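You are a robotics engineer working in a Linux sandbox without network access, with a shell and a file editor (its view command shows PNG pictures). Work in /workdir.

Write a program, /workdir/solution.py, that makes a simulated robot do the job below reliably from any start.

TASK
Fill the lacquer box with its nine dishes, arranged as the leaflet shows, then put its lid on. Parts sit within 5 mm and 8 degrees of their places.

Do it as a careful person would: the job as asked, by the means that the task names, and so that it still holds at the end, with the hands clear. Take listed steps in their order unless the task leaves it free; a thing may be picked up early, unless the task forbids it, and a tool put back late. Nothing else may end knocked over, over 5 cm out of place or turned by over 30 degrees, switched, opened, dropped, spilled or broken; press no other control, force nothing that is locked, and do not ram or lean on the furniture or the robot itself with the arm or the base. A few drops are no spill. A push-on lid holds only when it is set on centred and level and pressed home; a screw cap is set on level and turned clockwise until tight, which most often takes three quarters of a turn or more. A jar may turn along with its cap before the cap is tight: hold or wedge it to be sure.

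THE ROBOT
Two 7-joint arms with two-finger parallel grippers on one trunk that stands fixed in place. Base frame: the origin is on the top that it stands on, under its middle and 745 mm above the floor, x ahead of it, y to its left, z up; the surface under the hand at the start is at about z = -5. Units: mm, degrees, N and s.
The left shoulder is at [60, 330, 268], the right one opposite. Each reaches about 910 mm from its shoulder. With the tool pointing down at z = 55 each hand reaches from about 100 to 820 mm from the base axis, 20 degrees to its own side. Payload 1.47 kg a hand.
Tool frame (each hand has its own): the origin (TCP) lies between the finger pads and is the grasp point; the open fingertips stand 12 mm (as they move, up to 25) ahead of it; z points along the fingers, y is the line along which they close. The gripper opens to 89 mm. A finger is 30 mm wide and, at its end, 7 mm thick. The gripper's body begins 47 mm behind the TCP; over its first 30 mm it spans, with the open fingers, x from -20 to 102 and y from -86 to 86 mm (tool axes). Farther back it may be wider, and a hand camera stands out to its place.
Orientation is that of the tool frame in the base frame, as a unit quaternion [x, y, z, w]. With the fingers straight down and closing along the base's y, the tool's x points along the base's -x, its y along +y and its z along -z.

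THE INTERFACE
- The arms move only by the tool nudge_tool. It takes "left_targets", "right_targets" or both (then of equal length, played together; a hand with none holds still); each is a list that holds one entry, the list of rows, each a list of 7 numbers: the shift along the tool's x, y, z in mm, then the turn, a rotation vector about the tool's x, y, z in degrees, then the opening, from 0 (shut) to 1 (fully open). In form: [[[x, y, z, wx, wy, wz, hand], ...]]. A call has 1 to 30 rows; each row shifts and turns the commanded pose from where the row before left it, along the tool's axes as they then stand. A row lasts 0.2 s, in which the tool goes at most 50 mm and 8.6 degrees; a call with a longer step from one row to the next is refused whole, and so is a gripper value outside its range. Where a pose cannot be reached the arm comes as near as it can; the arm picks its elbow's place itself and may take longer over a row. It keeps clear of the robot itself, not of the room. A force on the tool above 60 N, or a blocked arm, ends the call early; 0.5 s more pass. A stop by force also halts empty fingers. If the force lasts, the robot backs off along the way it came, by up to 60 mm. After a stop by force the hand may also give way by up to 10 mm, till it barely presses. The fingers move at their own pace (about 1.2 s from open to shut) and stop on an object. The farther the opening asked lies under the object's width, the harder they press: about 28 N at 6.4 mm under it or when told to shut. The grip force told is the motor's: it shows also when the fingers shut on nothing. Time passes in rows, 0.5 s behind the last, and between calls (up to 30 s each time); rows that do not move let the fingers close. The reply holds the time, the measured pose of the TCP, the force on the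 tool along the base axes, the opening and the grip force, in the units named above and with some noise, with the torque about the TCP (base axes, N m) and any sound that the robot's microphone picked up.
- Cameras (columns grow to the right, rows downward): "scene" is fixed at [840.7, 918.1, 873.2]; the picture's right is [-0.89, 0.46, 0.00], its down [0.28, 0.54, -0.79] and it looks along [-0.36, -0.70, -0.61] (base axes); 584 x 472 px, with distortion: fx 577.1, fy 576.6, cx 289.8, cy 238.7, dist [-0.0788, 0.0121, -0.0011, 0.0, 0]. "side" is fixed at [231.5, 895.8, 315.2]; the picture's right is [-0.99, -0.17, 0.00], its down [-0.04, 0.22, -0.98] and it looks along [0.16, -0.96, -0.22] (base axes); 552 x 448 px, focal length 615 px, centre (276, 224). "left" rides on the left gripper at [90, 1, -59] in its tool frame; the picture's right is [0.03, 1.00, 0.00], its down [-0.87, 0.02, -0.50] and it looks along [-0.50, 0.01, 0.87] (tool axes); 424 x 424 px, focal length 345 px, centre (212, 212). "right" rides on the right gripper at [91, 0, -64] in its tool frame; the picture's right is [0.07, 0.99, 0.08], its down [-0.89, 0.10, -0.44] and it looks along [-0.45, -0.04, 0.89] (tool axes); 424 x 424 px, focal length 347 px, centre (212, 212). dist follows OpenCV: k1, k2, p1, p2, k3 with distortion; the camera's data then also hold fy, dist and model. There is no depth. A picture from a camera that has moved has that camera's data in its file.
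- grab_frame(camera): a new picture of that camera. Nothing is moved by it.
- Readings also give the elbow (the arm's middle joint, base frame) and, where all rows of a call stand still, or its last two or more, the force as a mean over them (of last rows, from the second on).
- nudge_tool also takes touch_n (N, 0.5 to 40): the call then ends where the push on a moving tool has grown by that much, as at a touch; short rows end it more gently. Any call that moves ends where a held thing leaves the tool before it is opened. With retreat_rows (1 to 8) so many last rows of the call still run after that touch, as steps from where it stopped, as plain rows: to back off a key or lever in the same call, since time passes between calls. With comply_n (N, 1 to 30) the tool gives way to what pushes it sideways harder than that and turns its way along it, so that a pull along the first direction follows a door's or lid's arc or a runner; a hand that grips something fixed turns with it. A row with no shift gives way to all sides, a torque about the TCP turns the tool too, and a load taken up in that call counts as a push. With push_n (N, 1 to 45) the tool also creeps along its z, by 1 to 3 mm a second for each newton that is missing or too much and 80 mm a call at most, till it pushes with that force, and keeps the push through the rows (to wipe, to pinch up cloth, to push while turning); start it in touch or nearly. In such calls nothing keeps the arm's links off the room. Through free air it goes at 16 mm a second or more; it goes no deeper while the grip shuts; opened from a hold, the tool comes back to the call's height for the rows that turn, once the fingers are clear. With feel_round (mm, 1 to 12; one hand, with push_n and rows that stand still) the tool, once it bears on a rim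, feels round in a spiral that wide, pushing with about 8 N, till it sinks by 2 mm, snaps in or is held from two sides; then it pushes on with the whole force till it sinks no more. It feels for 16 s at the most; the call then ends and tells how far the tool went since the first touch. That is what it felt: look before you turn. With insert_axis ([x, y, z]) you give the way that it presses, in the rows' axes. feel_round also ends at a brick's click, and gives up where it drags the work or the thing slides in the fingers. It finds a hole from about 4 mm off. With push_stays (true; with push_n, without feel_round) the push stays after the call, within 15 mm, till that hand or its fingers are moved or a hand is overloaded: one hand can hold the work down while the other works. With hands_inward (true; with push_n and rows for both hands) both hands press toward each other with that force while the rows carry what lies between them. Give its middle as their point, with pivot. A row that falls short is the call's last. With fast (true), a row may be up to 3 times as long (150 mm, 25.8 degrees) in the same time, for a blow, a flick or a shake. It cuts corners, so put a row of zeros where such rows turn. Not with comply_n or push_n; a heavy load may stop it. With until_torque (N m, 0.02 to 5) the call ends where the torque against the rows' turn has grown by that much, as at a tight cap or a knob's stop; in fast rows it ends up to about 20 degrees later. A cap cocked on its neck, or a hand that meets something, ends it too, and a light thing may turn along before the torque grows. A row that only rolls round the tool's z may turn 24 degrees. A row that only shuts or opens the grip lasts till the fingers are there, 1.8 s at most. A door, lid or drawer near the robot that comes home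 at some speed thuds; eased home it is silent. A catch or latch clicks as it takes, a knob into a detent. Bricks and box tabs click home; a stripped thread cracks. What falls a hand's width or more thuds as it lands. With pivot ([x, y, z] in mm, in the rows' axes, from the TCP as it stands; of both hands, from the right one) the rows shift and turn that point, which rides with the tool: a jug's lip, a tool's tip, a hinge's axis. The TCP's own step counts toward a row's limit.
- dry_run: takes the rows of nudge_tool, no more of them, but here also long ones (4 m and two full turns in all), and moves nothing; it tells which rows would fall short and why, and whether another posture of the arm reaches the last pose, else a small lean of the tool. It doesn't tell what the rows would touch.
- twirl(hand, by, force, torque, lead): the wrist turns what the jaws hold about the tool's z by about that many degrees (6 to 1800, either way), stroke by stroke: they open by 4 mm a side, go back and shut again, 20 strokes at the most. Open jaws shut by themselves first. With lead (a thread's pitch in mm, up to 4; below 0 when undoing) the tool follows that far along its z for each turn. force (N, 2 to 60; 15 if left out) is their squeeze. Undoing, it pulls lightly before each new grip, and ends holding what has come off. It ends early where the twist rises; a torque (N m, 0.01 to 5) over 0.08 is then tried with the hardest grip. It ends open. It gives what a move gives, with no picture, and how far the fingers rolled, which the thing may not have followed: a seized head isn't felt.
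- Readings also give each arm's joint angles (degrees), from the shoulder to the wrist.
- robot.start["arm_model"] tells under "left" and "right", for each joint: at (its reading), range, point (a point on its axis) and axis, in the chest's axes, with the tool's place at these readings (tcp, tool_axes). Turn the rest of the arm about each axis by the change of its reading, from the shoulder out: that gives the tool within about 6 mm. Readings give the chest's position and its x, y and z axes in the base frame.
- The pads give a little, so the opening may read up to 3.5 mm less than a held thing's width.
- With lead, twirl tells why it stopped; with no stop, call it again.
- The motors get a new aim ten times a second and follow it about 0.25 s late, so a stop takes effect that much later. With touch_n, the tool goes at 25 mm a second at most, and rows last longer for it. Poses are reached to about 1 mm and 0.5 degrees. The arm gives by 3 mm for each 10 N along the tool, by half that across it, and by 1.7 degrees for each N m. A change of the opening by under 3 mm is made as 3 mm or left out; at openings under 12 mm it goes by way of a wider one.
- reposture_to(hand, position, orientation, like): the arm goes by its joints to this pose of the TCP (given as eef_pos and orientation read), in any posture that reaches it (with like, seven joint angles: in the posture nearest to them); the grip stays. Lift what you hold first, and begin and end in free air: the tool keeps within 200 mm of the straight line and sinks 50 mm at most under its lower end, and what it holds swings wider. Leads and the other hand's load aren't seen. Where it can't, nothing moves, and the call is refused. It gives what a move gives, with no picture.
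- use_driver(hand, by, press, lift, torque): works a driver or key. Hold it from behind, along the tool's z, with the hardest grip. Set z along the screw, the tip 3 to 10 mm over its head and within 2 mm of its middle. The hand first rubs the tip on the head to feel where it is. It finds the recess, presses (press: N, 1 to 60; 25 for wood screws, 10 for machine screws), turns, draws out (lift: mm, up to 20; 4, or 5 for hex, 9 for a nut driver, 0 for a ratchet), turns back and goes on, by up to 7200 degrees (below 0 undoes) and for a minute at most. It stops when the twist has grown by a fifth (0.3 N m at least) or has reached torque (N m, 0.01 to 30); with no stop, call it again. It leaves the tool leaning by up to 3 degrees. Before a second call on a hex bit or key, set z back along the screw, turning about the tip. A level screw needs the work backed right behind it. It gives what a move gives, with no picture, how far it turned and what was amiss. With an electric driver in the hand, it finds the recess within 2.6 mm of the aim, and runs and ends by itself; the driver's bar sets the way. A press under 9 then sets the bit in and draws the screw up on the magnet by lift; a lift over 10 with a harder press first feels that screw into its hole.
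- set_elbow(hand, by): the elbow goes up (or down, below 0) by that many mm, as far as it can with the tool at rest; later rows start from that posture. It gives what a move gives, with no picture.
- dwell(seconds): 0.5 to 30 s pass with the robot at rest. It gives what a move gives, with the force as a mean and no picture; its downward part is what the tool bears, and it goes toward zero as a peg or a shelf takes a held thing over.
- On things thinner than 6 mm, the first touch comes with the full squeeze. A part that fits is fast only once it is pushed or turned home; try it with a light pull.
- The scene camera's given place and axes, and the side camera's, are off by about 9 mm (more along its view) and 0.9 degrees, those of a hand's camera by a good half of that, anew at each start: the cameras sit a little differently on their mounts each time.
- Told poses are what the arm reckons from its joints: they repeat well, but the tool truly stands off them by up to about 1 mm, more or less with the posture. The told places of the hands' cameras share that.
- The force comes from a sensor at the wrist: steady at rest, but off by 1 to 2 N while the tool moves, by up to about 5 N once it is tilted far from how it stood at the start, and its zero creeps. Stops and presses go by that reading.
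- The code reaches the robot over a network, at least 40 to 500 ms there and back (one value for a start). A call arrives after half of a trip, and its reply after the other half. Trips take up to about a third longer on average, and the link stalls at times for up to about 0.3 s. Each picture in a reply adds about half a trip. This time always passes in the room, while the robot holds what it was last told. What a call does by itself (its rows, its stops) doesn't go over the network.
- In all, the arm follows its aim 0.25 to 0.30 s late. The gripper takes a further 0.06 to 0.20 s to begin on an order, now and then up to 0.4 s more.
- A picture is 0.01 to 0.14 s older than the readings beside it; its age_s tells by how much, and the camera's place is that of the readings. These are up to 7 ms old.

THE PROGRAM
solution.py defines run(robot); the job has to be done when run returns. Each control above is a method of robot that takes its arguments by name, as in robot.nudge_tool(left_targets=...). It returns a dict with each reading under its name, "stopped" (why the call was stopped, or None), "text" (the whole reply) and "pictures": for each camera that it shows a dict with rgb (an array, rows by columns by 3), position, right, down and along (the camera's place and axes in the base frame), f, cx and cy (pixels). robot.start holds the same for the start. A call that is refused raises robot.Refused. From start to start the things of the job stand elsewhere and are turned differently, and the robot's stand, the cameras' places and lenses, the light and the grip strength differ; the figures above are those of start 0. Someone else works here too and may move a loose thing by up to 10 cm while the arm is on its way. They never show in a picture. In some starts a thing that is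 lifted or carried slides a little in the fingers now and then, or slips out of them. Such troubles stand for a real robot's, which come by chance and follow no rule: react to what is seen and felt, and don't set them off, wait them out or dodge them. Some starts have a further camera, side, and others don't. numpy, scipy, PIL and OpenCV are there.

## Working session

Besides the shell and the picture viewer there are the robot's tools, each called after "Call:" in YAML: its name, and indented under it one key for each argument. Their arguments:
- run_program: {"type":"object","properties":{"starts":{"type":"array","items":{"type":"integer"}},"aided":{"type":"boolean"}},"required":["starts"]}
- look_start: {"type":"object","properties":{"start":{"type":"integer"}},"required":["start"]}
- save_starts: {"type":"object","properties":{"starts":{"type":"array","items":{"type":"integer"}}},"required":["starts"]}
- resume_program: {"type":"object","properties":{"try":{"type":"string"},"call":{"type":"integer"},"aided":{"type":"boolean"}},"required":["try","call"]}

Start 0 reads:
time: 0.0
left_eef_pos: [381.0, 263.0, 298.7]
left_orientation: [0.0, 1.0, 0.0, 0.0]
left_contact_force: [0.0, 0.0, 0.0]
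left_wrist_torque: [0.0, 0.0, 0.0]
left_finger_gap: 88.8
left_grasp_force: 0.1
left_joint angles: [45.3, -33.6, -25.8, 132.4, -14.2, 78.9, -153.9]
left_elbow: [-9.9, 433.0, 538.1]
right_eef_pos: [452.1, -97.0, 278.7]
right_orientation: [-0.001, 1.0, 0.0, 0.0]
right_contact_force: [0.0, 0.0, 0.0]
right_wrist_torque: [0.0, 0.0, 0.0]
right_finger_gap: 88.8
right_grasp_force: 0.1
right_joint angles: [26.6, -4.2, 4.0, 113.2, 0.3, 70.9, -149.6]
right_elbow: [85.9, -313.2, 564.0]
chest position: [0.1, 0.0, 268.0]
chest axes: [[1.0, 0.0005, 0.0], [-0.0005, 1.0, 0.0], [0.0, 0.0, 1.0]]
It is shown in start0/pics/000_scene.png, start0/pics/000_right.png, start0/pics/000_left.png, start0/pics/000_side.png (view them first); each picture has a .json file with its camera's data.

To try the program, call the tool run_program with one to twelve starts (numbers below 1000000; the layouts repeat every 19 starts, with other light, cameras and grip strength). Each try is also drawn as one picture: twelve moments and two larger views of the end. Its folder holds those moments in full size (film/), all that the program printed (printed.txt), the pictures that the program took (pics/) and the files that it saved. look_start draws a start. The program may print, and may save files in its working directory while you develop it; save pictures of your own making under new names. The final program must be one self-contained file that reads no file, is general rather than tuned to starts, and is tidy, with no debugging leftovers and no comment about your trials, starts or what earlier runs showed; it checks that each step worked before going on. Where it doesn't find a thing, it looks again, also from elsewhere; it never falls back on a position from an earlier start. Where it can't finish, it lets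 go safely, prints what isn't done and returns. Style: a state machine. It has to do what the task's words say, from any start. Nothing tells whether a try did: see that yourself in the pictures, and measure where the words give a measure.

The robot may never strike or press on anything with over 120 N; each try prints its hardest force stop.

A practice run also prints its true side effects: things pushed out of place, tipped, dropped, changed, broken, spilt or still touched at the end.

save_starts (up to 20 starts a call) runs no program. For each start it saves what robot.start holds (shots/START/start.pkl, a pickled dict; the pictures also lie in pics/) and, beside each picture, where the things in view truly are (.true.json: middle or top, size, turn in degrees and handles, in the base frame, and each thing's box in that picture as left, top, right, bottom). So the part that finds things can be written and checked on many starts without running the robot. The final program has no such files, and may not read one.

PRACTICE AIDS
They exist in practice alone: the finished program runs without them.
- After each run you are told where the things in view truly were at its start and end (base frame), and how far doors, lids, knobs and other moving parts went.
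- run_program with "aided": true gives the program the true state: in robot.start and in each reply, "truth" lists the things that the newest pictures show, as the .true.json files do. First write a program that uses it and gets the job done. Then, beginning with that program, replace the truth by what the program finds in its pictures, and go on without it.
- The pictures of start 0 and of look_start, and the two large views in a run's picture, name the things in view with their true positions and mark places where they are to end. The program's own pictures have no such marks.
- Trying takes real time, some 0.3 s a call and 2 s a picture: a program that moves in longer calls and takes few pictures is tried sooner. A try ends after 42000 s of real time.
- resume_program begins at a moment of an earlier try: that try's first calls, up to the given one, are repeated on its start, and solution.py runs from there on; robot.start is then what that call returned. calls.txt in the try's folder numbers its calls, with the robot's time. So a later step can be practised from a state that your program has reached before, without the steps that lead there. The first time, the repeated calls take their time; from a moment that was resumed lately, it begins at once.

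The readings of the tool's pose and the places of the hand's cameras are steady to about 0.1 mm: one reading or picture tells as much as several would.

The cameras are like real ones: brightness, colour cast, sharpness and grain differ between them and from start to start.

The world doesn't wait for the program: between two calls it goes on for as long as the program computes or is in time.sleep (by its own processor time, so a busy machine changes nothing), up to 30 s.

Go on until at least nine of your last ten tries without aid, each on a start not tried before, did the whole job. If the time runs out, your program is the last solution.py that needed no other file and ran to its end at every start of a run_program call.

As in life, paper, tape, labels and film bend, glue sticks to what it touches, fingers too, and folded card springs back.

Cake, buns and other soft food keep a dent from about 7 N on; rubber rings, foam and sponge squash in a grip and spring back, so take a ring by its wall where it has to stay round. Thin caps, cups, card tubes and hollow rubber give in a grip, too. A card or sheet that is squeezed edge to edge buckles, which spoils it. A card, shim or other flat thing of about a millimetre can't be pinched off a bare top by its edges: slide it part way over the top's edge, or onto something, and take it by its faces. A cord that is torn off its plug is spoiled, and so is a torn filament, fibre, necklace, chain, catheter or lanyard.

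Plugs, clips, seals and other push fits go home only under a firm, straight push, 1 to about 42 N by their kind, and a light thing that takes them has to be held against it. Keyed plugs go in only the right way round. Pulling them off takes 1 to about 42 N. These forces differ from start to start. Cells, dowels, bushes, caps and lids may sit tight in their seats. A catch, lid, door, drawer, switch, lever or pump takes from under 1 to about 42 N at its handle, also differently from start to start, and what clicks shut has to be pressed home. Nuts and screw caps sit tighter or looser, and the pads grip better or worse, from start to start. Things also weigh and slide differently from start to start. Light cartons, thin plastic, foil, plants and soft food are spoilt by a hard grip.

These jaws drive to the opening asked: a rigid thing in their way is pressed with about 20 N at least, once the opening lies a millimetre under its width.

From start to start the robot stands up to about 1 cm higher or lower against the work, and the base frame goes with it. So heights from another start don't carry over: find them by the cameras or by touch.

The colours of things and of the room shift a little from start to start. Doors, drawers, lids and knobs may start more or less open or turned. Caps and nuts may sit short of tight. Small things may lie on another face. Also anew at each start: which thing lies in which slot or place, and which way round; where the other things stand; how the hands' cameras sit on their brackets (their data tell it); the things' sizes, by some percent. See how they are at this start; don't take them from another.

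```bash
cd /workdir; ls -laR . | head -50; cat start0/pics/*.json; nproc; free -g; python3 -c "import cv2, scipy, numpy; print(cv2.__version__, scipy.__version__, numpy.__version__)"; python3 --version; pip list 2>/dev/null
```

```text
.:
total 16
drwxr-xr-x  4 agent agent 4096 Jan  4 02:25 .
drwxr-xr-x 22 root  root  4096 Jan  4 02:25 ..
drwxr-xr-x  2 agent agent 4096 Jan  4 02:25 pics
drwxr-xr-x  3 agent agent 4096 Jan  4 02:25 start0

./pics:
total 8
drwxr-xr-x 2 agent agent 4096 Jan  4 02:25 .
drwxr-xr-x 4 agent agent 4096 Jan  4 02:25 ..

./start0:
total 12
drwxr-xr-x 3 agent agent 4096 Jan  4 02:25 .
drwxr-xr-x 4 agent agent 4096 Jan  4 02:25 ..
drwxr-xr-x 2 agent agent 4096 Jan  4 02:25 pics

./start0/pics:
total 1364
drwxr-xr-x 2 agent agent   4096 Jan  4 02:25 .
drwxr-xr-x 3 agent agent   4096 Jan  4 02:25 ..
-rw-r--r-- 1 agent agent    195 Jan  1  1970 000_left.json
-rw-r--r-- 1 agent agent 290085 Jan  1  1970 000_left.png
-rw-r--r-- 1 agent agent    195 Jan  1  1970 000_right.json
-rw-r--r-- 1 agent agent 268151 Jan  1  1970 000_right.png
-rw-r--r-- 1 agent agent    270 Jan  1  1970 000_scene.json
-rw-r--r-- 1 agent agent 421549 Jan  1  1970 000_scene.png
-rw-r--r-- 1 agent agent    196 Jan  1  1970 000_side.json
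-rw-r--r-- 1 agent agent 386241 Jan  1  1970 000_side.png
{"position": [290.5, 263.6, 357.8], "right": [-0.0267, 0.9997, -0.0022], "down": [0.866, 0.0241, 0.4993], "along": [0.4992, 0.0114, -0.8664], "f": 345.1, "cx": 212.0, "cy": 212.0, "age_s": 0.042}{"position": [362.3, -97.5, 342.6], "right": [-0.074, 0.994, -0.0809], "down": [0.8925, 0.1023, 0.4393], "along": [0.4449, -0.0397, -0.8946], "f": 346.6, "cx": 212.0, "cy": 212.0, "age_s": 0.024}{"position": [840.7, 918.1, 873.2], "right": [-0.887, 0.4617, 0.0], "down": [0.2829, 0.5434, -0.7904], "along": [-0.3649, -0.7011, -0.6127], "f": 577.1, "cx": 289.8, "cy": 238.7, "fy": 576.6, "dist": [-0.0788, 0.0121, -0.0011, 0.0, 0], "model": "radial", "age_s": 0.068}{"position": [231.5, 895.8, 315.2], "right": [-0.9858, -0.1677, 0.0], "down": [-0.0372, 0.2187, -0.9751], "along": [0.1635, -0.9613, -0.2218], "f": 615.4, "cx": 276.0, "cy": 224.0, "age_s": 0.104}2
               total        used        free      shared  buff/cache   available
Mem:               3           0           3           0           0           3
Swap:              0           0           0
4.12.0 1.16.1 2.3.5
Python 3.13.15
```

View /workdir/start0/pics/000_scene.png

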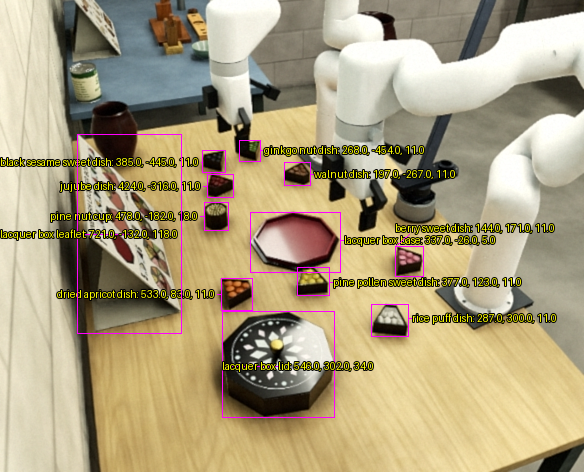

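View /workdir/start0/pics/000_right.png

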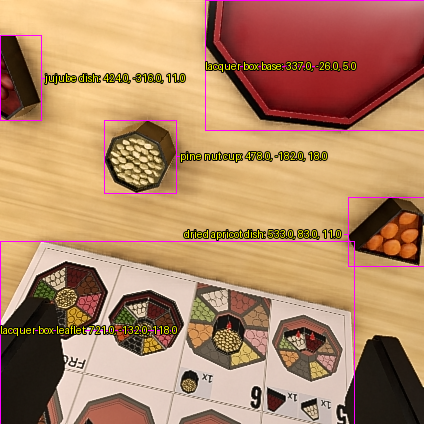

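View /workdir/start0/pics/000_left.png

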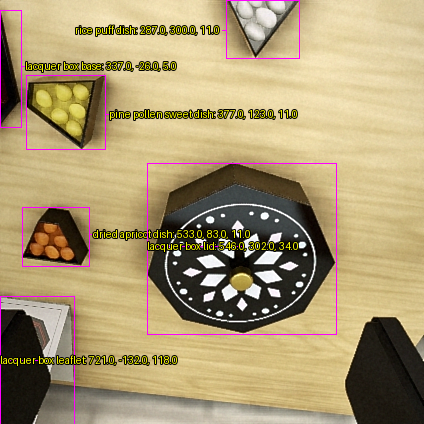

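View /workdir/start0/pics/000_side.png

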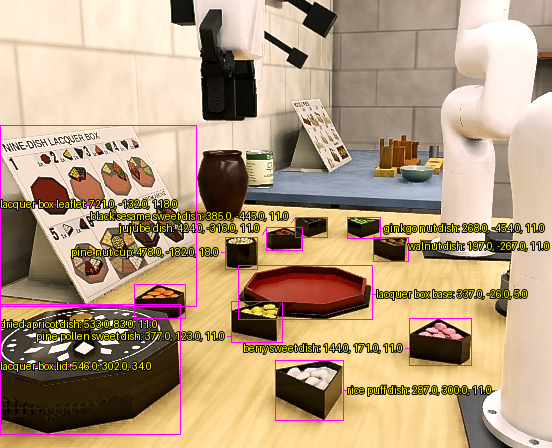

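Call:
save_starts:
  starts: [0,1,2,3,4,5,6,7,8,9,10,11,12,13,14,15,16,17,18,19]

```text
shots/0: start.pkl, pics/000_scene.true.json, pics/000_right.true.json, pics/000_left.true.json, pics/000_side.true.json
shots/1: start.pkl, pics/000_scene.true.json, pics/000_right.true.json, pics/000_left.true.json, pics/000_side.true.json
shots/2: start.pkl, pics/000_scene.true.json, pics/000_right.true.json, pics/000_left.true.json, pics/000_side.true.json
shots/3: start.pkl, pics/000_scene.true.json, pics/000_right.true.json, pics/000_left.true.json, pics/000_side.true.json
shots/4: start.pkl, pics/000_scene.true.json, pics/000_right.true.json, pics/000_left.true.json, pics/000_side.true.json
shots/5: start.pkl, pics/000_scene.true.json, pics/000_right.true.json, pics/000_left.true.json, pics/000_side.true.json
shots/6: start.pkl, pics/000_scene.true.json, pics/000_right.true.json, pics/000_left.true.json, pics/000_side.true.json
shots/7: start.pkl, pics/000_scene.true.json, pics/000_right.true.json, pics/000_left.true.json, pics/000_side.true.json
shots/8: start.pkl, pics/000_scene.true.json, pics/000_right.true.json, pics/000_left.true.json, pics/000_side.true.json
shots/9: start.pkl, pics/000_scene.true.json, pics/000_right.true.json, pics/000_left.true.json, pics/000_side.true.json
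shots/10: start.pkl, pics/000_scene.true.json, pics/000_right.true.json, pics/000_left.true.json, pics/000_side.true.json
shots/11: start.pkl, pics/000_scene.true.json, pics/000_right.true.json, pics/000_left.true.json, pics/000_side.true.json
shots/12: start.pkl, pics/000_scene.true.json, pics/000_right.true.json, pics/000_left.true.json, pics/000_side.true.json
shots/13: start.pkl, pics/000_scene.true.json, pics/000_right.true.json, pics/000_left.true.json, pics/000_side.true.json
shots/14: start.pkl, pics/000_scene.true.json, pics/000_right.true.json, pics/000_left.true.json, pics/000_side.true.json
shots/15: start.pkl, pics/000_scene.true.json, pics/000_right.true.json, pics/000_left.true.json, pics/000_side.true.json
shots/16: start.pkl, pics/000_scene.true.json, pics/000_right.true.json, pics/000_left.true.json, pics/000_side.true.json
shots/17: start.pkl, pics/000_scene.true.json, pics/000_right.true.json, pics/000_left.true.json, pics/000_side.true.json
shots/18: start.pkl, pics/000_scene.true.json, pics/000_right.true.json, pics/000_left.true.json, pics/000_side.true.json
shots/19: start.pkl, pics/000_scene.true.json, pics/000_right.true.json, pics/000_left.true.json, pics/000_side.true.json
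```

```bash
cd /workdir; ls shots/0 shots/0/pics; cat shots/0/pics/000_scene.true.json; echo; python3 -c "
import pickle
s=pickle.load(open('shots/0/start.pkl','rb'))
for k,v in s.items():
    if k=='pictures':
        for c,p in v.items(): print(c,{a:(b if a!='rgb' else b.shape) for a,b in p.items()})
    else: print(k,':',v)
"
```

```text
shots/0:
pics
start.pkl

shots/0/pics:
000_left.json
000_left.png
000_left.true.json
000_right.json
000_right.png
000_right.true.json
000_scene.json
000_scene.png
000_scene.true.json
000_side.json
000_side.png
000_side.true.json
{"time_s": 0.0, "things": [{"name": "lacquer box base", "centre": [337.0, -26.0, 5.0], "size": [201.0, 201.0, 20.0], "yaw": 89.0, "tilt": 0, "foot_top_z": [-5.0, 16.0], "box": [250, 212, 340, 272]}, {"name": "jujube dish", "centre": [424.0, -316.0, 11.0], "size": [56.0, 70.0, 31.0], "yaw": -143.0, "tilt": 0, "foot_top_z": [-5.0, 26.0], "box": [207, 174, 233, 197]}, {"name": "rice puff dish", "centre": [287.0, 300.0, 11.0], "size": [56.0, 70.0, 31.0], "yaw": 54.0, "tilt": 0, "foot_top_z": [-5.0, 26.0], "box": [371, 304, 408, 336]}, {"name": "ginkgo nut dish", "centre": [268.0, -454.0, 11.0], "size": [56.0, 70.0, 31.0], "yaw": 146.0, "tilt": 0, "foot_top_z": [-5.0, 26.0], "box": [239, 140, 260, 161]}, {"name": "dried apricot dish", "centre": [533.0, 83.0, 11.0], "size": [56.0, 70.0, 31.0], "yaw": -8.0, "tilt": 0, "foot_top_z": [-5.0, 26.0], "box": [221, 278, 252, 310]}, {"name": "black sesame sweet dish", "centre": [385.0, -445.0, 11.0], "size": [56.0, 70.0, 31.0], "yaw": 151.0, "tilt": 0, "foot_top_z": [-5.0, 26.0], "box": [202, 150, 225, 172]}, {"name": "pine pollen sweet dish", "centre": [377.0, 123.0, 11.0], "size": [56.0, 70.0, 31.0], "yaw": 71.0, "tilt": 0, "foot_top_z": [-5.0, 26.0], "box": [297, 267, 329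, 295]}, {"name": "berry sweet dish", "centre": [144.0, 171.0, 11.0], "size": [56.0, 70.0, 31.0], "yaw": -34.0, "tilt": 0, "foot_top_z": [-5.0, 26.0], "box": [395, 246, 423, 276]}, {"name": "walnut dish", "centre": [197.0, -267.0, 11.0], "size": [56.0, 70.0, 31.0], "yaw": -73.0, "tilt": 0, "foot_top_z": [-5.0, 26.0], "box": [284, 162, 310, 185]}, {"name": "pine nut cup", "centre": [478.0, -182.0, 18.0], "size": [56.0, 56.0, 45.0], "yaw": -113.0, "tilt": 0, "foot_top_z": [-5.0, 41.0], "box": [204, 202, 228, 230]}, {"name": "lacquer box lid", "centre": [546.0, 302.0, 34.0], "size": [196.0, 196.0, 78.0], "yaw": -16.0, "tilt": 0, "foot_top_z": [-5.0, 73.0], "box": [222, 311, 334, 417]}, {"name": "lacquer box leaflet", "centre": [721.0, -132.0, 118.0], "size": [389.0, 178.0, 246.0], "yaw": -98.0, "tilt": 0, "foot_top_z": [-5.0, 241.0], "box": [77, 134, 181, 333]}]}
stopped : None
text : time: 0.0
left_eef_pos: [381.0, 263.0, 298.7]
left_orientation: [0.0, 1.0, 0.0, 0.0]
left_contact_force: [0.0, 0.0, 0.0]
left_wrist_torque: [0.0, 0.0, 0.0]
left_finger_gap: 88.8
left_grasp_force: 0.1
left_joint angles: [45.3, -33.6, -25.8, 132.4, -14.2, 78.9, -153.9]
left_elbow: [-9.9, 433.0, 538.1]
right_eef_pos: [452.1, -97.0, 278.7]
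right_orientation: [-0.001, 1.0, 0.0, 0.0]
right_contact_force: [0.0, 0.0, 0.0]
right_wrist_torque: [0.0, 0.0, 0.0]
right_finger_gap: 88.8
right_grasp_force: 0.1
right_joint angles: [26.6, -4.2, 4.0, 113.2, 0.3, 70.9, -149.6]
right_elbow: [85.9, -313.2, 564.0]
chest position: [0.1, 0.0, 268.0]
chest axes: [[1.0, 0.0005, 0.0], [-0.0005, 1.0, 0.0], [0.0, 0.0, 1.0]]
time : 0.0
left_eef_pos : [381.0, 263.0, 298.7]
left_orientation : [0.0, 1.0, 0.0, 0.0]
left_contact_force : [0.0, 0.0, 0.0]
left_wrist_torque : [0.0, 0.0, 0.0]
left_finger_gap : 88.8
left_grasp_force : 0.1
left_joint angles : [45.3, -33.6, -25.8, 132.4, -14.2, 78.9, -153.9]
left_elbow : [-9.9, 433.0, 538.1]
right_eef_pos : [452.1, -97.0, 278.7]
right_orientation : [-0.001, 1.0, 0.0, 0.0]
right_contact_force : [0.0, 0.0, 0.0]
right_wrist_torque : [0.0, 0.0, 0.0]
right_finger_gap : 88.8
right_grasp_force : 0.1
right_joint angles : [26.6, -4.2, 4.0, 113.2, 0.3, 70.9, -149.6]
right_elbow : [85.9, -313.2, 564.0]
chest position : [0.1, 0.0, 268.0]
chest axes : [[1.0, 0.0005, 0.0], [-0.0005, 1.0, 0.0], [0.0, 0.0, 1.0]]
scene {'position': array([840.7, 918.1, 873.2]), 'right': array([-0.887 ,  0.4617,  0.    ]), 'down': array([ 0.2829,  0.5434, -0.7904]), 'along': array([-0.3649, -0.7011, -0.6127]), 'f': 577.1, 'cx': 289.8, 'cy': 238.7, 'fy': 576.6, 'dist': array([-0.0788,  0.0121, -0.0011,  0.    ,  0.    ]), 'model': 'radial', 'age_s': 0.068, 'rgb': (472, 584, 3)}
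right {'position': array([362.3, -97.5, 342.6]), 'right': array([-0.074 ,  0.994 , -0.0809]), 'down': array([0.8925, 0.1023, 0.4393]), 'along': array([ 0.4449, -0.0397, -0.8946]), 'f': 346.6, 'cx': 212.0, 'cy': 212.0, 'age_s': 0.024, 'rgb': (424, 424, 3)}
left {'position': array([290.5, 263.6, 357.8]), 'right': array([-0.0267,  0.9997, -0.0022]), 'down': array([0.866 , 0.0241, 0.4993]), 'along': array([ 0.4992,  0.0114, -0.8664]), 'f': 345.1, 'cx': 212.0, 'cy': 212.0, 'age_s': 0.042, 'rgb': (424, 424, 3)}
side {'position': array([231.5, 895.8, 315.2]), 'right': array([-0.9858, -0.1677,  0.    ]), 'down': array([-0.0372,  0.2187, -0.9751]), 'along': array([ 0.1635, -0.9613, -0.2218]), 'f': 615.4, 'cx': 276.0, 'cy': 224.0, 'age_s': 0.104, 'rgb': (448, 552, 3)}
arm_model : {'left': {'at': [45.26, -33.62, -25.84, 132.4, -14.22, 78.88, -153.89], 'range': [[-175.0, 175.0], [-116.0, 118.0], [-175.0, 175.0], [-3.0, 181.0], [-175.0, 175.0], [-95.0, 178.0], [-175.0, 175.0]], 'point': [[60.0, 330.0, 0.0], [60.0, 330.0, 0.0], [-54.2, 445.2, 244.0], [-10.2, 433.4, 270.2], [312.9, 296.2, 277.6], [312.9, 296.2, 277.6], [381.1, 262.8, 180.5]], 'axis': [[0.0, 0.0, -1.0], [0.7103, 0.7039, 0.0], [0.3897, -0.3933, -0.8327], [0.3839, 0.8913, -0.2413], [-0.8809, 0.4318, 0.1936], [0.4401, 0.898, -0.0003], [0.0008, 0.0, 1.0]], 'slides': [False, False, False, False, False, False, False], 'tcp': [381.0, 262.8, 30.7], 'tool_axes': [[-1.0, -0.0001, 0.0008], [-0.0001, 1.0, 0.0], [-0.0008, 0.0, -1.0]]}, 'right': {'at': [26.55, -4.18, 4.03, 113.24, 0.29, 70.92, -149.63], 'range': [[-175.0, 175.0], [-116.0, 118.0], [-175.0, 175.0], [-3.0, 181.0], [-175.0, 175.0], [-95.0, 178.0], [-175.0, 175.0]], 'point': [[60.0, -330.0, 0.0], [60.0, -330.0, 0.0], [40.9, -339.6, 292.3], [86.0, -312.9, 296.1], [386.6, -135.6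, 257.4], [386.6, -135.6, 257.4], [452.1, -97.0, 160.4]], 'axis': [[0.0, 0.0, 1.0], [-0.447, 0.8945, 0.0], [-0.0653, -0.0326, 0.9973], [-0.5086, 0.861, -0.0051], [0.8146, 0.4792, -0.3267], [-0.5072, 0.8618, -0.0004], [0.0003, -0.0002, -1.0]], 'slides': [False, False, False, False, False, False, False], 'tcp': [452.1, -97.1, 10.6], 'tool_axes': [[-1.0, -0.0018, -0.0003], [-0.0018, 1.0, -0.0002], [0.0003, -0.0002, -1.0]]}}
```

```bash
cd /workdir; mkdir -p dev view; cat > dev/mont.py <<'E'
import sys, cv2, numpy as np
def mont(files, cols, out, scale=1.0):
    ims=[cv2.imread(f) if isinstance(f,str) else f for f in files]
    h=max(i.shape[0] for i in ims); w=max(i.shape[1] for i in ims)
    rows=(len(ims)+cols-1)//cols
    M=np.zeros((rows*h,cols*w,3),np.uint8)
    for k,i in enumerate(ims):
        r,c=divmod(k,cols); M[r*h:r*h+i.shape[0],c*w:c*w+i.shape[1]]=i
    if scale!=1: M=cv2.resize(M,None,fx=scale,fy=scale,interpolation=cv2.INTER_CUBIC if scale>1 else cv2.INTER_AREA)
    cv2.imwrite(out,M)
if __name__=='__main__':
    mont(sys.argv[4:],int(sys.argv[2]),sys.argv[1],float(sys.argv[3]))
E
python3 dev/mont.py view/a.png 3 1 shots/{1,2,3,4,5,6,7,8,9}/pics/000_scene.png; python3 dev/mont.py view/b.png 3 1 shots/{10,11,12,13,14,15,16,17,18}/pics/000_scene.png
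```

```text
(no output)
```

View /workdir/view/a.png

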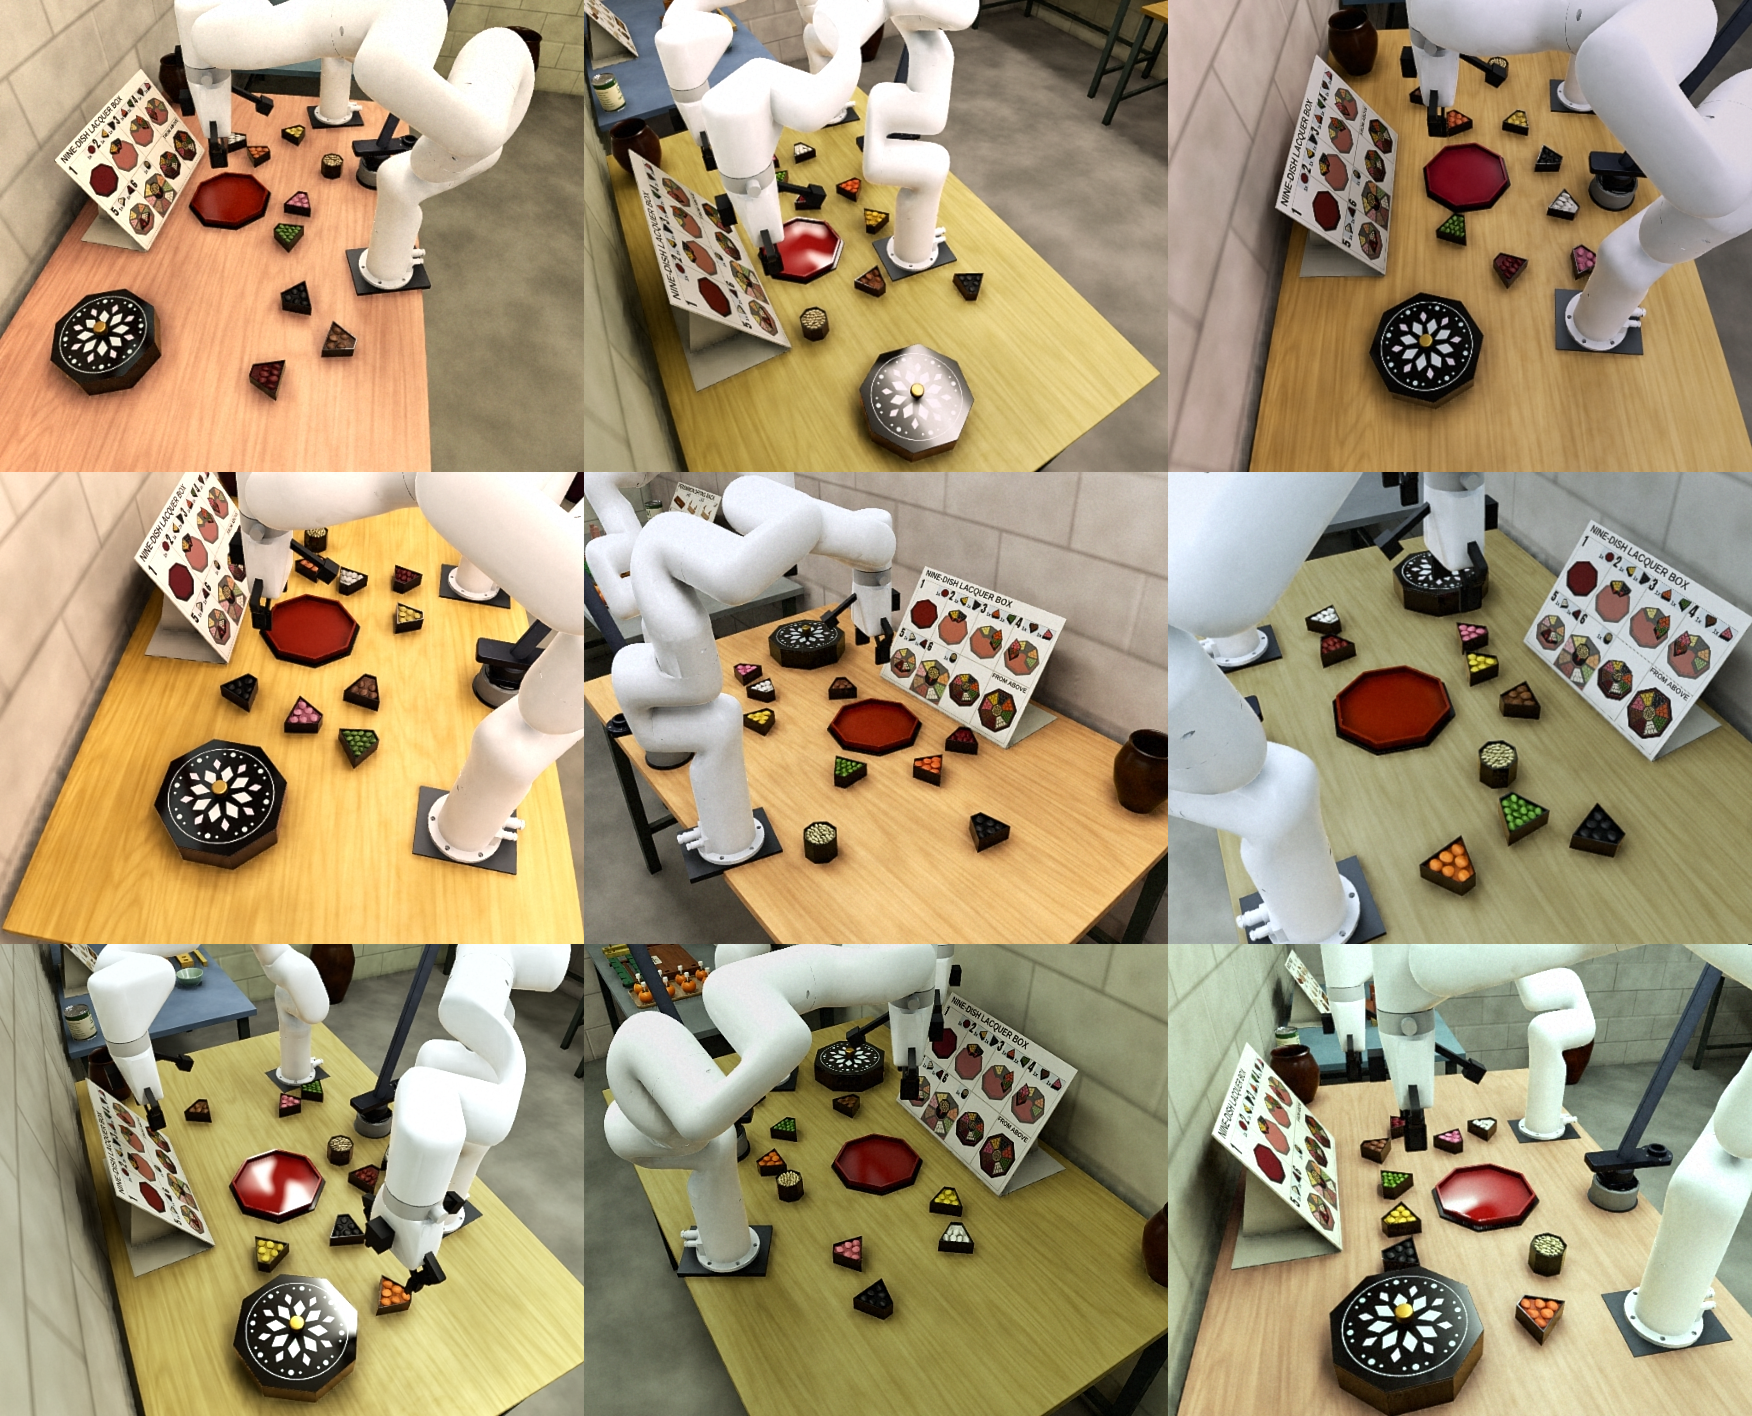

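View /workdir/view/b.png

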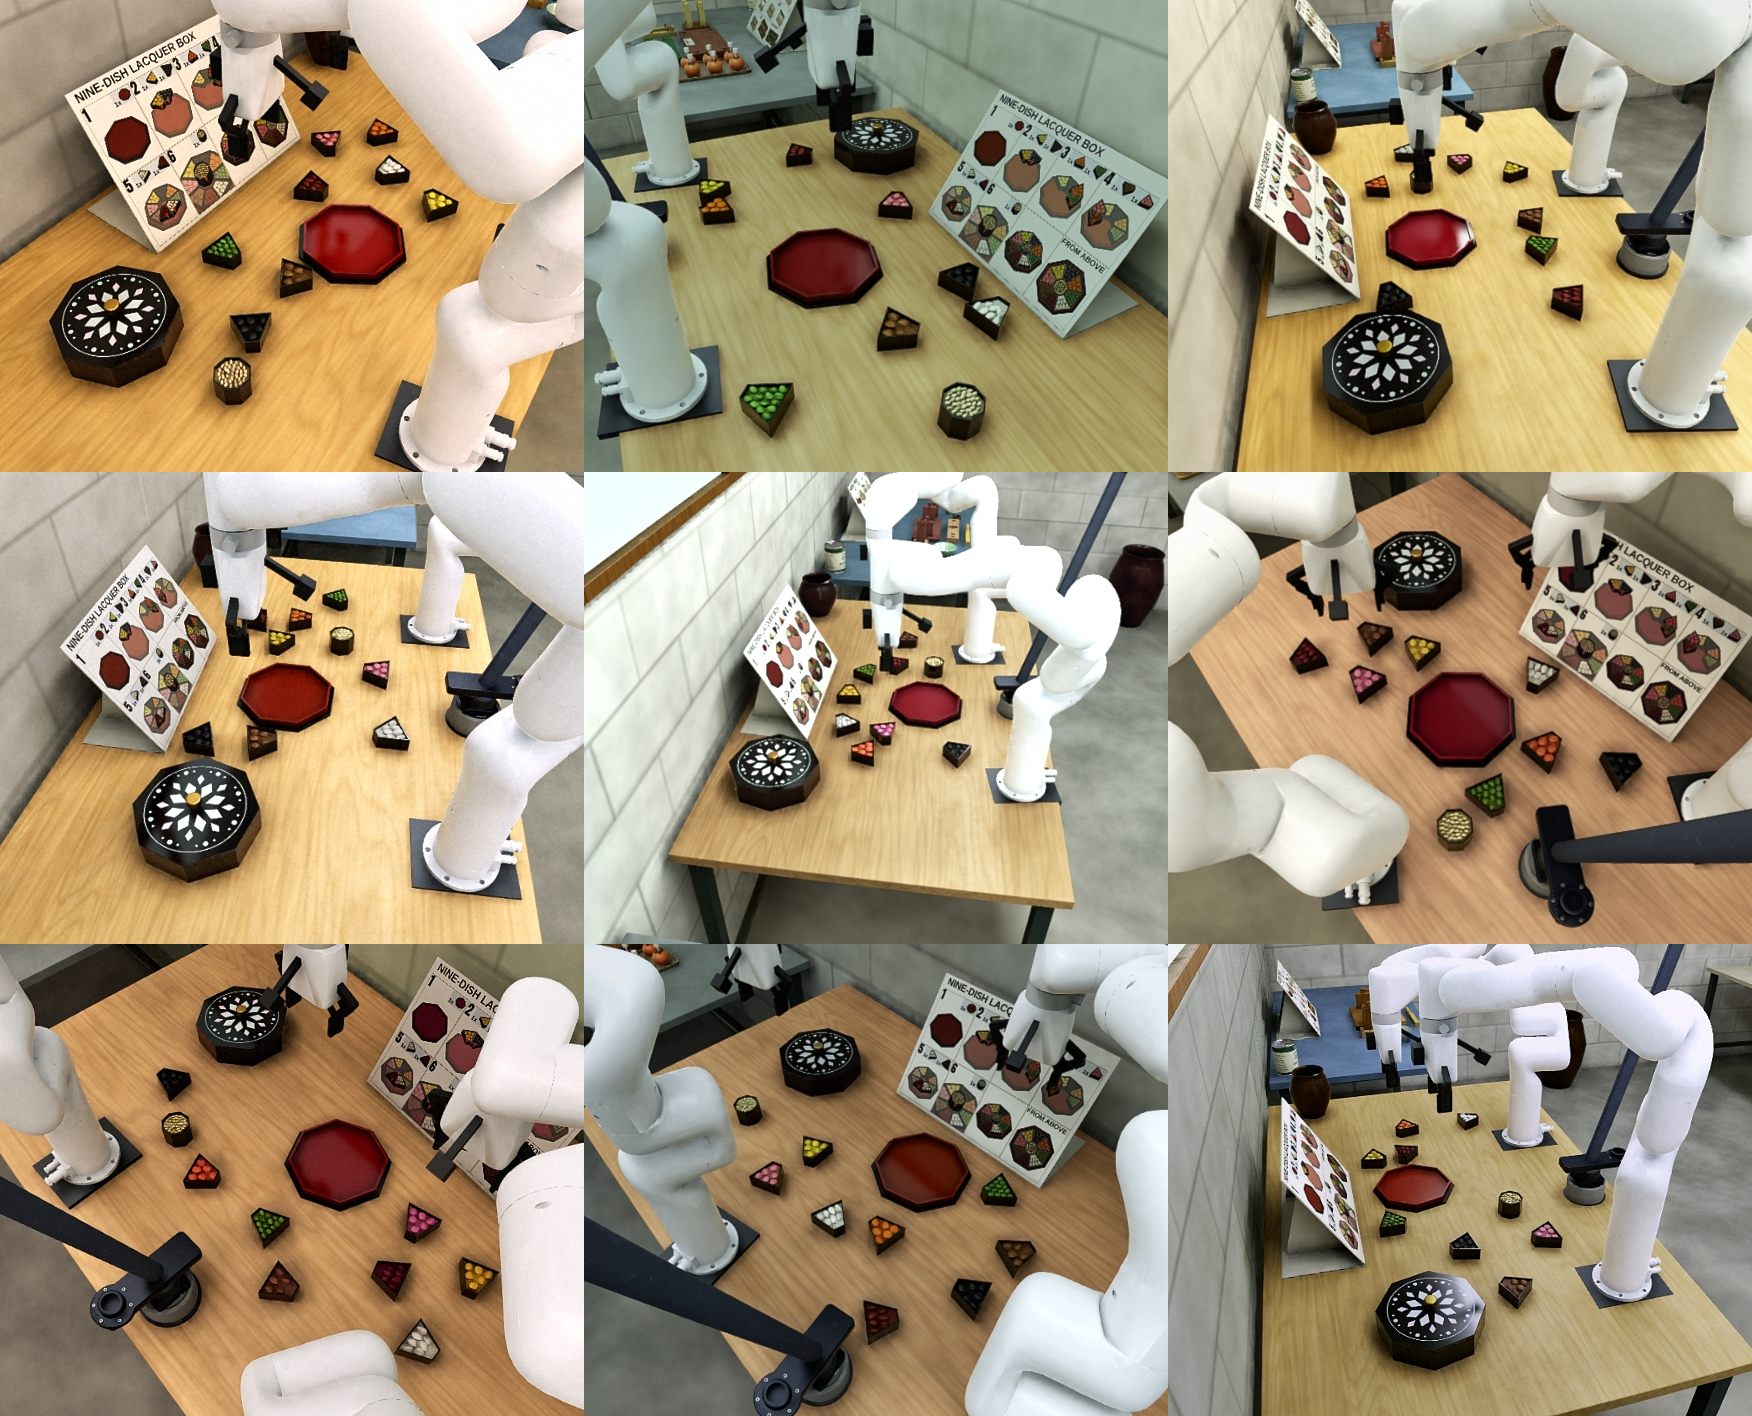

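```bash
cd /workdir; cat > dev/truth.py <<'E'
import json,glob,pickle
def truth(s):
    T={}
    for f in glob.glob(f'/workdir/shots/{s}/pics/*.true.json'):
        for t in json.load(open(f))['things']:
            T[t['name']]=t
    return T
if __name__=='__main__':
  import numpy as np
  for s in range(20):
    T=truth(s); st=pickle.load(open(f'shots/{s}/start.pkl','rb'))
    print(s,len(T),list(st['pictures']),st['left_eef_pos'],st['right_eef_pos'], st['pictures']['left']['f'],st['pictures']['right']['f'],st['pictures']['left']['rgb'].shape)
    print('   ',' | '.join(f"{n.split()[-1]} {[int(v) for v in T[n]['centre']]} {[int(v) for v in T[n]['size']]} {T[n]['yaw']}" for n in ['lacquer box base','lacquer box lid','lacquer box leaflet','pine nut cup','walnut dish'] if n in T), T['lacquer box base']['foot_top_z'])
  P=np.array([t['centre'] for s in range(20) for n,t in truth(s).items() if 'dish' in n or 'cup' in n])
  print(P.min(0),P.max(0))
  print(set(n for s in range(20) for n in truth(s)))
  import cv2
  im=np.full((900,1300,3),255,np.uint8)
  def px(p): return (int(650-p[1]),int(850-p[0]))
  for s in range(19):
    for n,t in truth(s).items():
        c=(0,0,255) if 'base' in n else (0,0,0) if 'lid' in n else (255,0,0) if 'leaf' in n else (0,160,0) if 'dish' in n else (0,200,200)
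        cv2.circle(im,px(t['centre']),6,c,-1)
        if 'leaf' in n:
            a=np.radians(t['yaw']); u=np.array([np.cos(a),np.sin(a)]); v=np.array([-u[1],u[0]]); c0=np.array(t['centre'][:2])
            cv2.polylines(im,[np.array([px(c0+i*u*t['size'][0]/2+j*v*t['size'][1]/2) for i,j in[(1,1),(1,-1),(-1,-1),(-1,1)]])],True,(255,200,200))
  for y in (330,-330): cv2.circle(im,px((60,y)),63,(100,100,100),2)
  for x in range(0,900,100): cv2.putText(im,str(x),px((x,640)),0,0.5,(0,0,0))
  for y in range(-600,700,100): cv2.putText(im,str(y),px((-30,y)),0,0.5,(0,0,0))
  cv2.imwrite('view/a.png',im)
E
python3 dev/truth.py
```

```text
0 12 ['scene', 'right', 'left', 'side'] [381.0, 263.0, 298.7] [452.1, -97.0, 278.7] 345.1 346.6 (424, 424, 3)
    base [337, -26, 5] [201, 201, 20] 89.0 | lid [546, 302, 34] [196, 196, 78] -16.0 | leaflet [721, -132, 118] [389, 178, 246] -98.0 | cup [478, -182, 18] [56, 56, 45] -113.0 | dish [197, -267, 11] [56, 70, 31] -73.0 [-5.0, 16.0]
1 12 ['scene', 'right', 'left', 'side'] [406.2, 222.3, 292.6] [449.8, -107.4, 237.2] 359.5 355.0 (424, 424, 3)
    base [412, 49, 2] [208, 208, 21] -106.0 | lid [669, 461, 32] [203, 203, 81] 141.0 | leaflet [642, -19, 122] [415, 190, 262] -109.0 | cup [120, -37, 15] [58, 58, 47] 152.0 | dish [201, 513, 7] [58, 73, 32] -27.0 [-9.0, 12.0]
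2 13 ['scene', 'right', 'left', 'side'] [402.1, 443.3, 284.9] [457.9, 68.2, 232.0] 333.0 352.4 (424, 424, 3)
    base [312, 219, 4] [201, 201, 20] 102.0 | lid [221, 681, 33] [196, 196, 78] 39.0 | leaflet [536, 265, 136] [449, 206, 284] -83.0 | cup [346, 449, 17] [56, 56, 45] -6.0 | dish [187, 392, 9] [56, 70, 31] -71.0 [-6.0, 14.0]
3 13 ['scene', 'right', 'left', 'side'] [381.2, 89.3, 306.2] [419.8, -193.4, 254.2] 377.9 312.8 (424, 424, 3)
    base [349, -18, 5] [201, 201, 20] -76.0 | lid [385, 420, 34] [196, 196, 78] 36.0 | leaflet [609, 68, 123] [405, 186, 256] -84.0 | cup [291, -401, 18] [56, 56, 45] -65.0 | dish [484, -291, 11] [57, 70, 31] 77.0 [-5.0, 16.0]
4 12 ['scene', 'right', 'left', 'side'] [445.2, 126.8, 242.0] [391.9, -247.0, 301.0] 369.9 365.4 (424, 424, 3)
    base [417, -75, 6] [210, 210, 21] -95.0 | lid [465, 388, 36] [205, 205, 82] -133.0 | leaflet [673, -132, 125] [411, 188, 259] -85.0 | cup [471, -394, 19] [59, 59, 47] 90.0 | dish [270, 81, 11] [59, 73, 32] 81.0 [-5.0, 17.0]
5 12 ['scene', 'right', 'left', 'side'] [354.7, 164.4, 334.6] [433.7, -161.5, 241.8] 324.8 366.6 (424, 424, 3)
    base [468, -101, 4] [213, 213, 21] -88.0 | lid [460, 346, 35] [208, 208, 83] -84.0 | leaflet [741, -71, 134] [446, 205, 282] -76.0 | cup [205, -423, 18] [59, 59, 48] -66.0 | dish [460, 83, 10] [60, 74, 33] -108.0 [-6.0, 15.0]
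6 12 ['scene', 'right', 'left', 'side'] [411.3, 212.1, 324.1] [378.0, -102.5, 297.8] 358.5 336.2 (424, 424, 3)
    base [298, 14, 3] [219, 219, 22] 79.0 | lid [550, 367, 35] [214, 214, 85] -139.0 | leaflet [731, -97, 118] [399, 183, 252] -86.0 | cup [401, -209, 17] [61, 61, 50] 160.0 | dish [509, -84, 9] [62, 77, 34] -9.0 [-8.0, 14.0]
7 12 ['scene', 'right', 'left', 'side'] [365.1, 486.9, 251.5] [572.2, -40.9, 266.4] 363.0 298.5 (424, 424, 3)
    base [343, 59, 11] [223, 223, 23] -95.0 | lid [505, 430, 43] [218, 218, 87] -172.0 | leaflet [625, -58, 126] [400, 183, 252] -95.0 | cup [153, 56, 25] [62, 62, 50] 168.0 | dish [398, -299, 17] [63, 78, 34] 52.0 [0.0, 22.0]
8 12 ['scene', 'right', 'left', 'side'] [488.4, 114.0, 278.7] [411.9, -210.6, 313.9] 302.7 332.3 (424, 424, 3)
    base [362, -60, 1] [199, 199, 20] -63.0 | lid [293, 357, 29] [194, 194, 78] 176.0 | leaflet [611, 64, 129] [440, 202, 278] -62.0 | cup [168, -156, 13] [56, 56, 45] -72.0 | dish [294, 174, 6] [56, 69, 31] -131.0 [-9.0, 11.0]
9 12 ['scene', 'right', 'left', 'side'] [440.5, 143.7, 289.1] [536.0, -259.0, 236.4] 379.1 322.9 (424, 424, 3)
    base [281, -47, 10] [221, 221, 22] -86.0 | lid [479, 313, 41] [216, 216, 86] -84.0 | leaflet [703, -134, 139] [445, 204, 281] -86.0 | cup [212, 176, 23] [62, 62, 50] 143.0 | dish [515, -267, 15] [62, 77, 34] 160.0 [-2.0, 21.0]
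10 12 ['scene', 'right', 'left', 'side'] [437.6, 148.9, 296.3] [419.8, -194.6, 265.2] 346.3 343.2 (424, 424, 3)
    base [314, 21, 4] [197, 197, 20] 67.0 | lid [587, 372, 32] [193, 193, 77] 146.0 | leaflet [684, -45, 137] [453, 208, 286] -102.0 | cup [368, 383, 16] [55, 55, 45] -62.0 | dish [367, 153, 9] [56, 69, 30] 22.0 [-6.0, 14.0]
11 12 ['scene', 'right', 'left', 'side'] [441.4, 139.8, 269.8] [361.5, -150.6, 328.3] 314.5 366.3 (424, 424, 3)
    base [346, -111, 6] [214, 214, 22] -139.0 | lid [574, 314, 37] [209, 209, 83] 64.0 | leaflet [742, -168, 127] [417, 191, 263] -78.0 | cup [463, -489, 20] [60, 60, 48] 16.0 | dish [430, -319, 12] [60, 75, 33] 150.0 [-4.0, 17.0]
12 12 ['scene', 'right', 'left', 'side'] [463.2, -8.3, 233.3] [441.1, -464.7, 236.1] 313.9 362.9 (424, 424, 3)
    base [469, -79, 3] [206, 206, 21] -171.0 | lid [514, 292, 33] [201, 201, 80] -120.0 | leaflet [733, -48, 117] [394, 181, 249] -75.0 | cup [506, -305, 16] [57, 57, 46] 30.0 | dish [232, -140, 8] [58, 72, 32] 170.0 [-7.0, 13.0]
13 13 ['scene', 'right', 'left', 'side'] [437.7, 151.3, 294.0] [451.2, -250.8, 279.5] 370.5 368.8 (424, 424, 3)
    base [402, -23, 7] [208, 208, 21] -92.0 | lid [506, 326, 37] [203, 203, 81] 28.0 | leaflet [709, -26, 123] [402, 184, 254] -91.0 | cup [293, -221, 20] [58, 58, 47] 15.0 | dish [428, 131, 12] [58, 72, 32] 14.0 [-4.0, 17.0]
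14 12 ['scene', 'right', 'left', 'side'] [411.8, 211.6, 318.6] [413.0, -208.6, 318.1] 309.4 358.0 (424, 424, 3)
    base [270, -25, 10] [219, 219, 22] -102.0 | lid [692, 295, 42] [214, 214, 85] -24.0 | leaflet [680, -93, 135] [431, 198, 273] -100.0 | cup [225, -207, 24] [61, 61, 49] -64.0 | dish [292, -398, 16] [62, 76, 34] -22.0 [-1.0, 21.0]
15 12 ['scene', 'right', 'left', 'side'] [395.1, 300.3, 270.1] [389.5, -41.3, 302.3] 365.0 299.6 (424, 424, 3)
    base [317, 121, 4] [219, 219, 22] -142.0 | lid [725, 183, 36] [214, 214, 85] 41.0 | leaflet [428, -235, 122] [406, 186, 256] -140.0 | cup [78, 158, 18] [61, 61, 50] 87.0 | dish [539, 298, 10] [62, 76, 34] -135.0 [-7.0, 15.0]
16 12 ['scene', 'right', 'left', 'side'] [450.4, 105.5, 262.8] [386.4, -255.0, 279.8] 360.1 300.9 (424, 424, 3)
    base [400, -18, 1] [193, 193, 19] 23.0 | lid [504, 373, 29] [188, 188, 75] -8.0 | leaflet [660, -127, 117] [399, 183, 252] -97.0 | cup [222, 252, 13] [54, 54, 44] 145.0 | dish [147, -127, 6] [54, 67, 30] 107.0 [-9.0, 11.0]
17 13 ['scene', 'right', 'left', 'side'] [455.4, 474.3, 284.0] [578.0, -49.0, 259.1] 361.7 338.3 (424, 424, 3)
    base [464, 84, 2] [206, 206, 21] 49.0 | lid [614, 484, 32] [201, 201, 80] -133.0 | leaflet [702, 39, 127] [426, 196, 269] -101.0 | cup [375, 516, 15] [57, 57, 46] 152.0 | dish [384, -181, 8] [58, 72, 32] 145.0 [-8.0, 13.0]
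18 13 ['scene', 'right', 'left', 'side'] [389.8, 35.9, 332.9] [453.0, -318.8, 244.8] 336.6 353.2 (424, 424, 3)
    base [431, -124, 10] [199, 199, 20] 107.0 | lid [481, 362, 39] [194, 194, 78] 59.0 | leaflet [680, -43, 124] [393, 180, 248] -89.0 | cup [216, 32, 22] [56, 56, 45] 144.0 | dish [299, 312, 15] [56, 69, 31] 136.0 [0.0, 20.0]
19 12 ['scene', 'right', 'left', 'side'] [378.7, 265.7, 304.4] [450.9, -105.5, 272.4] 375.7 317.5 (424, 424, 3)
    base [337, -26, 5] [201, 201, 20] 89.0 | lid [546, 302, 34] [196, 196, 78] -16.0 | leaflet [721, -132, 118] [389, 178, 246] -98.0 | cup [478, -182, 18] [56, 56, 45] -113.0 | dish [197, -267, 11] [56, 70, 31] -73.0 [-5.0, 16.0]
[ -13. -520.    6.] [625. 567.  25.]
{'jujube dish', 'lacquer box leaflet', 'black sesame sweet dish', 'dried apricot dish', 'shed crock', 'lacquer box base', 'pine nut cup', 'pine pollen sweet dish', 'berry sweet dish', 'ginkgo nut dish', 'lacquer box lid', 'walnut dish', 'rice puff dish'}
```

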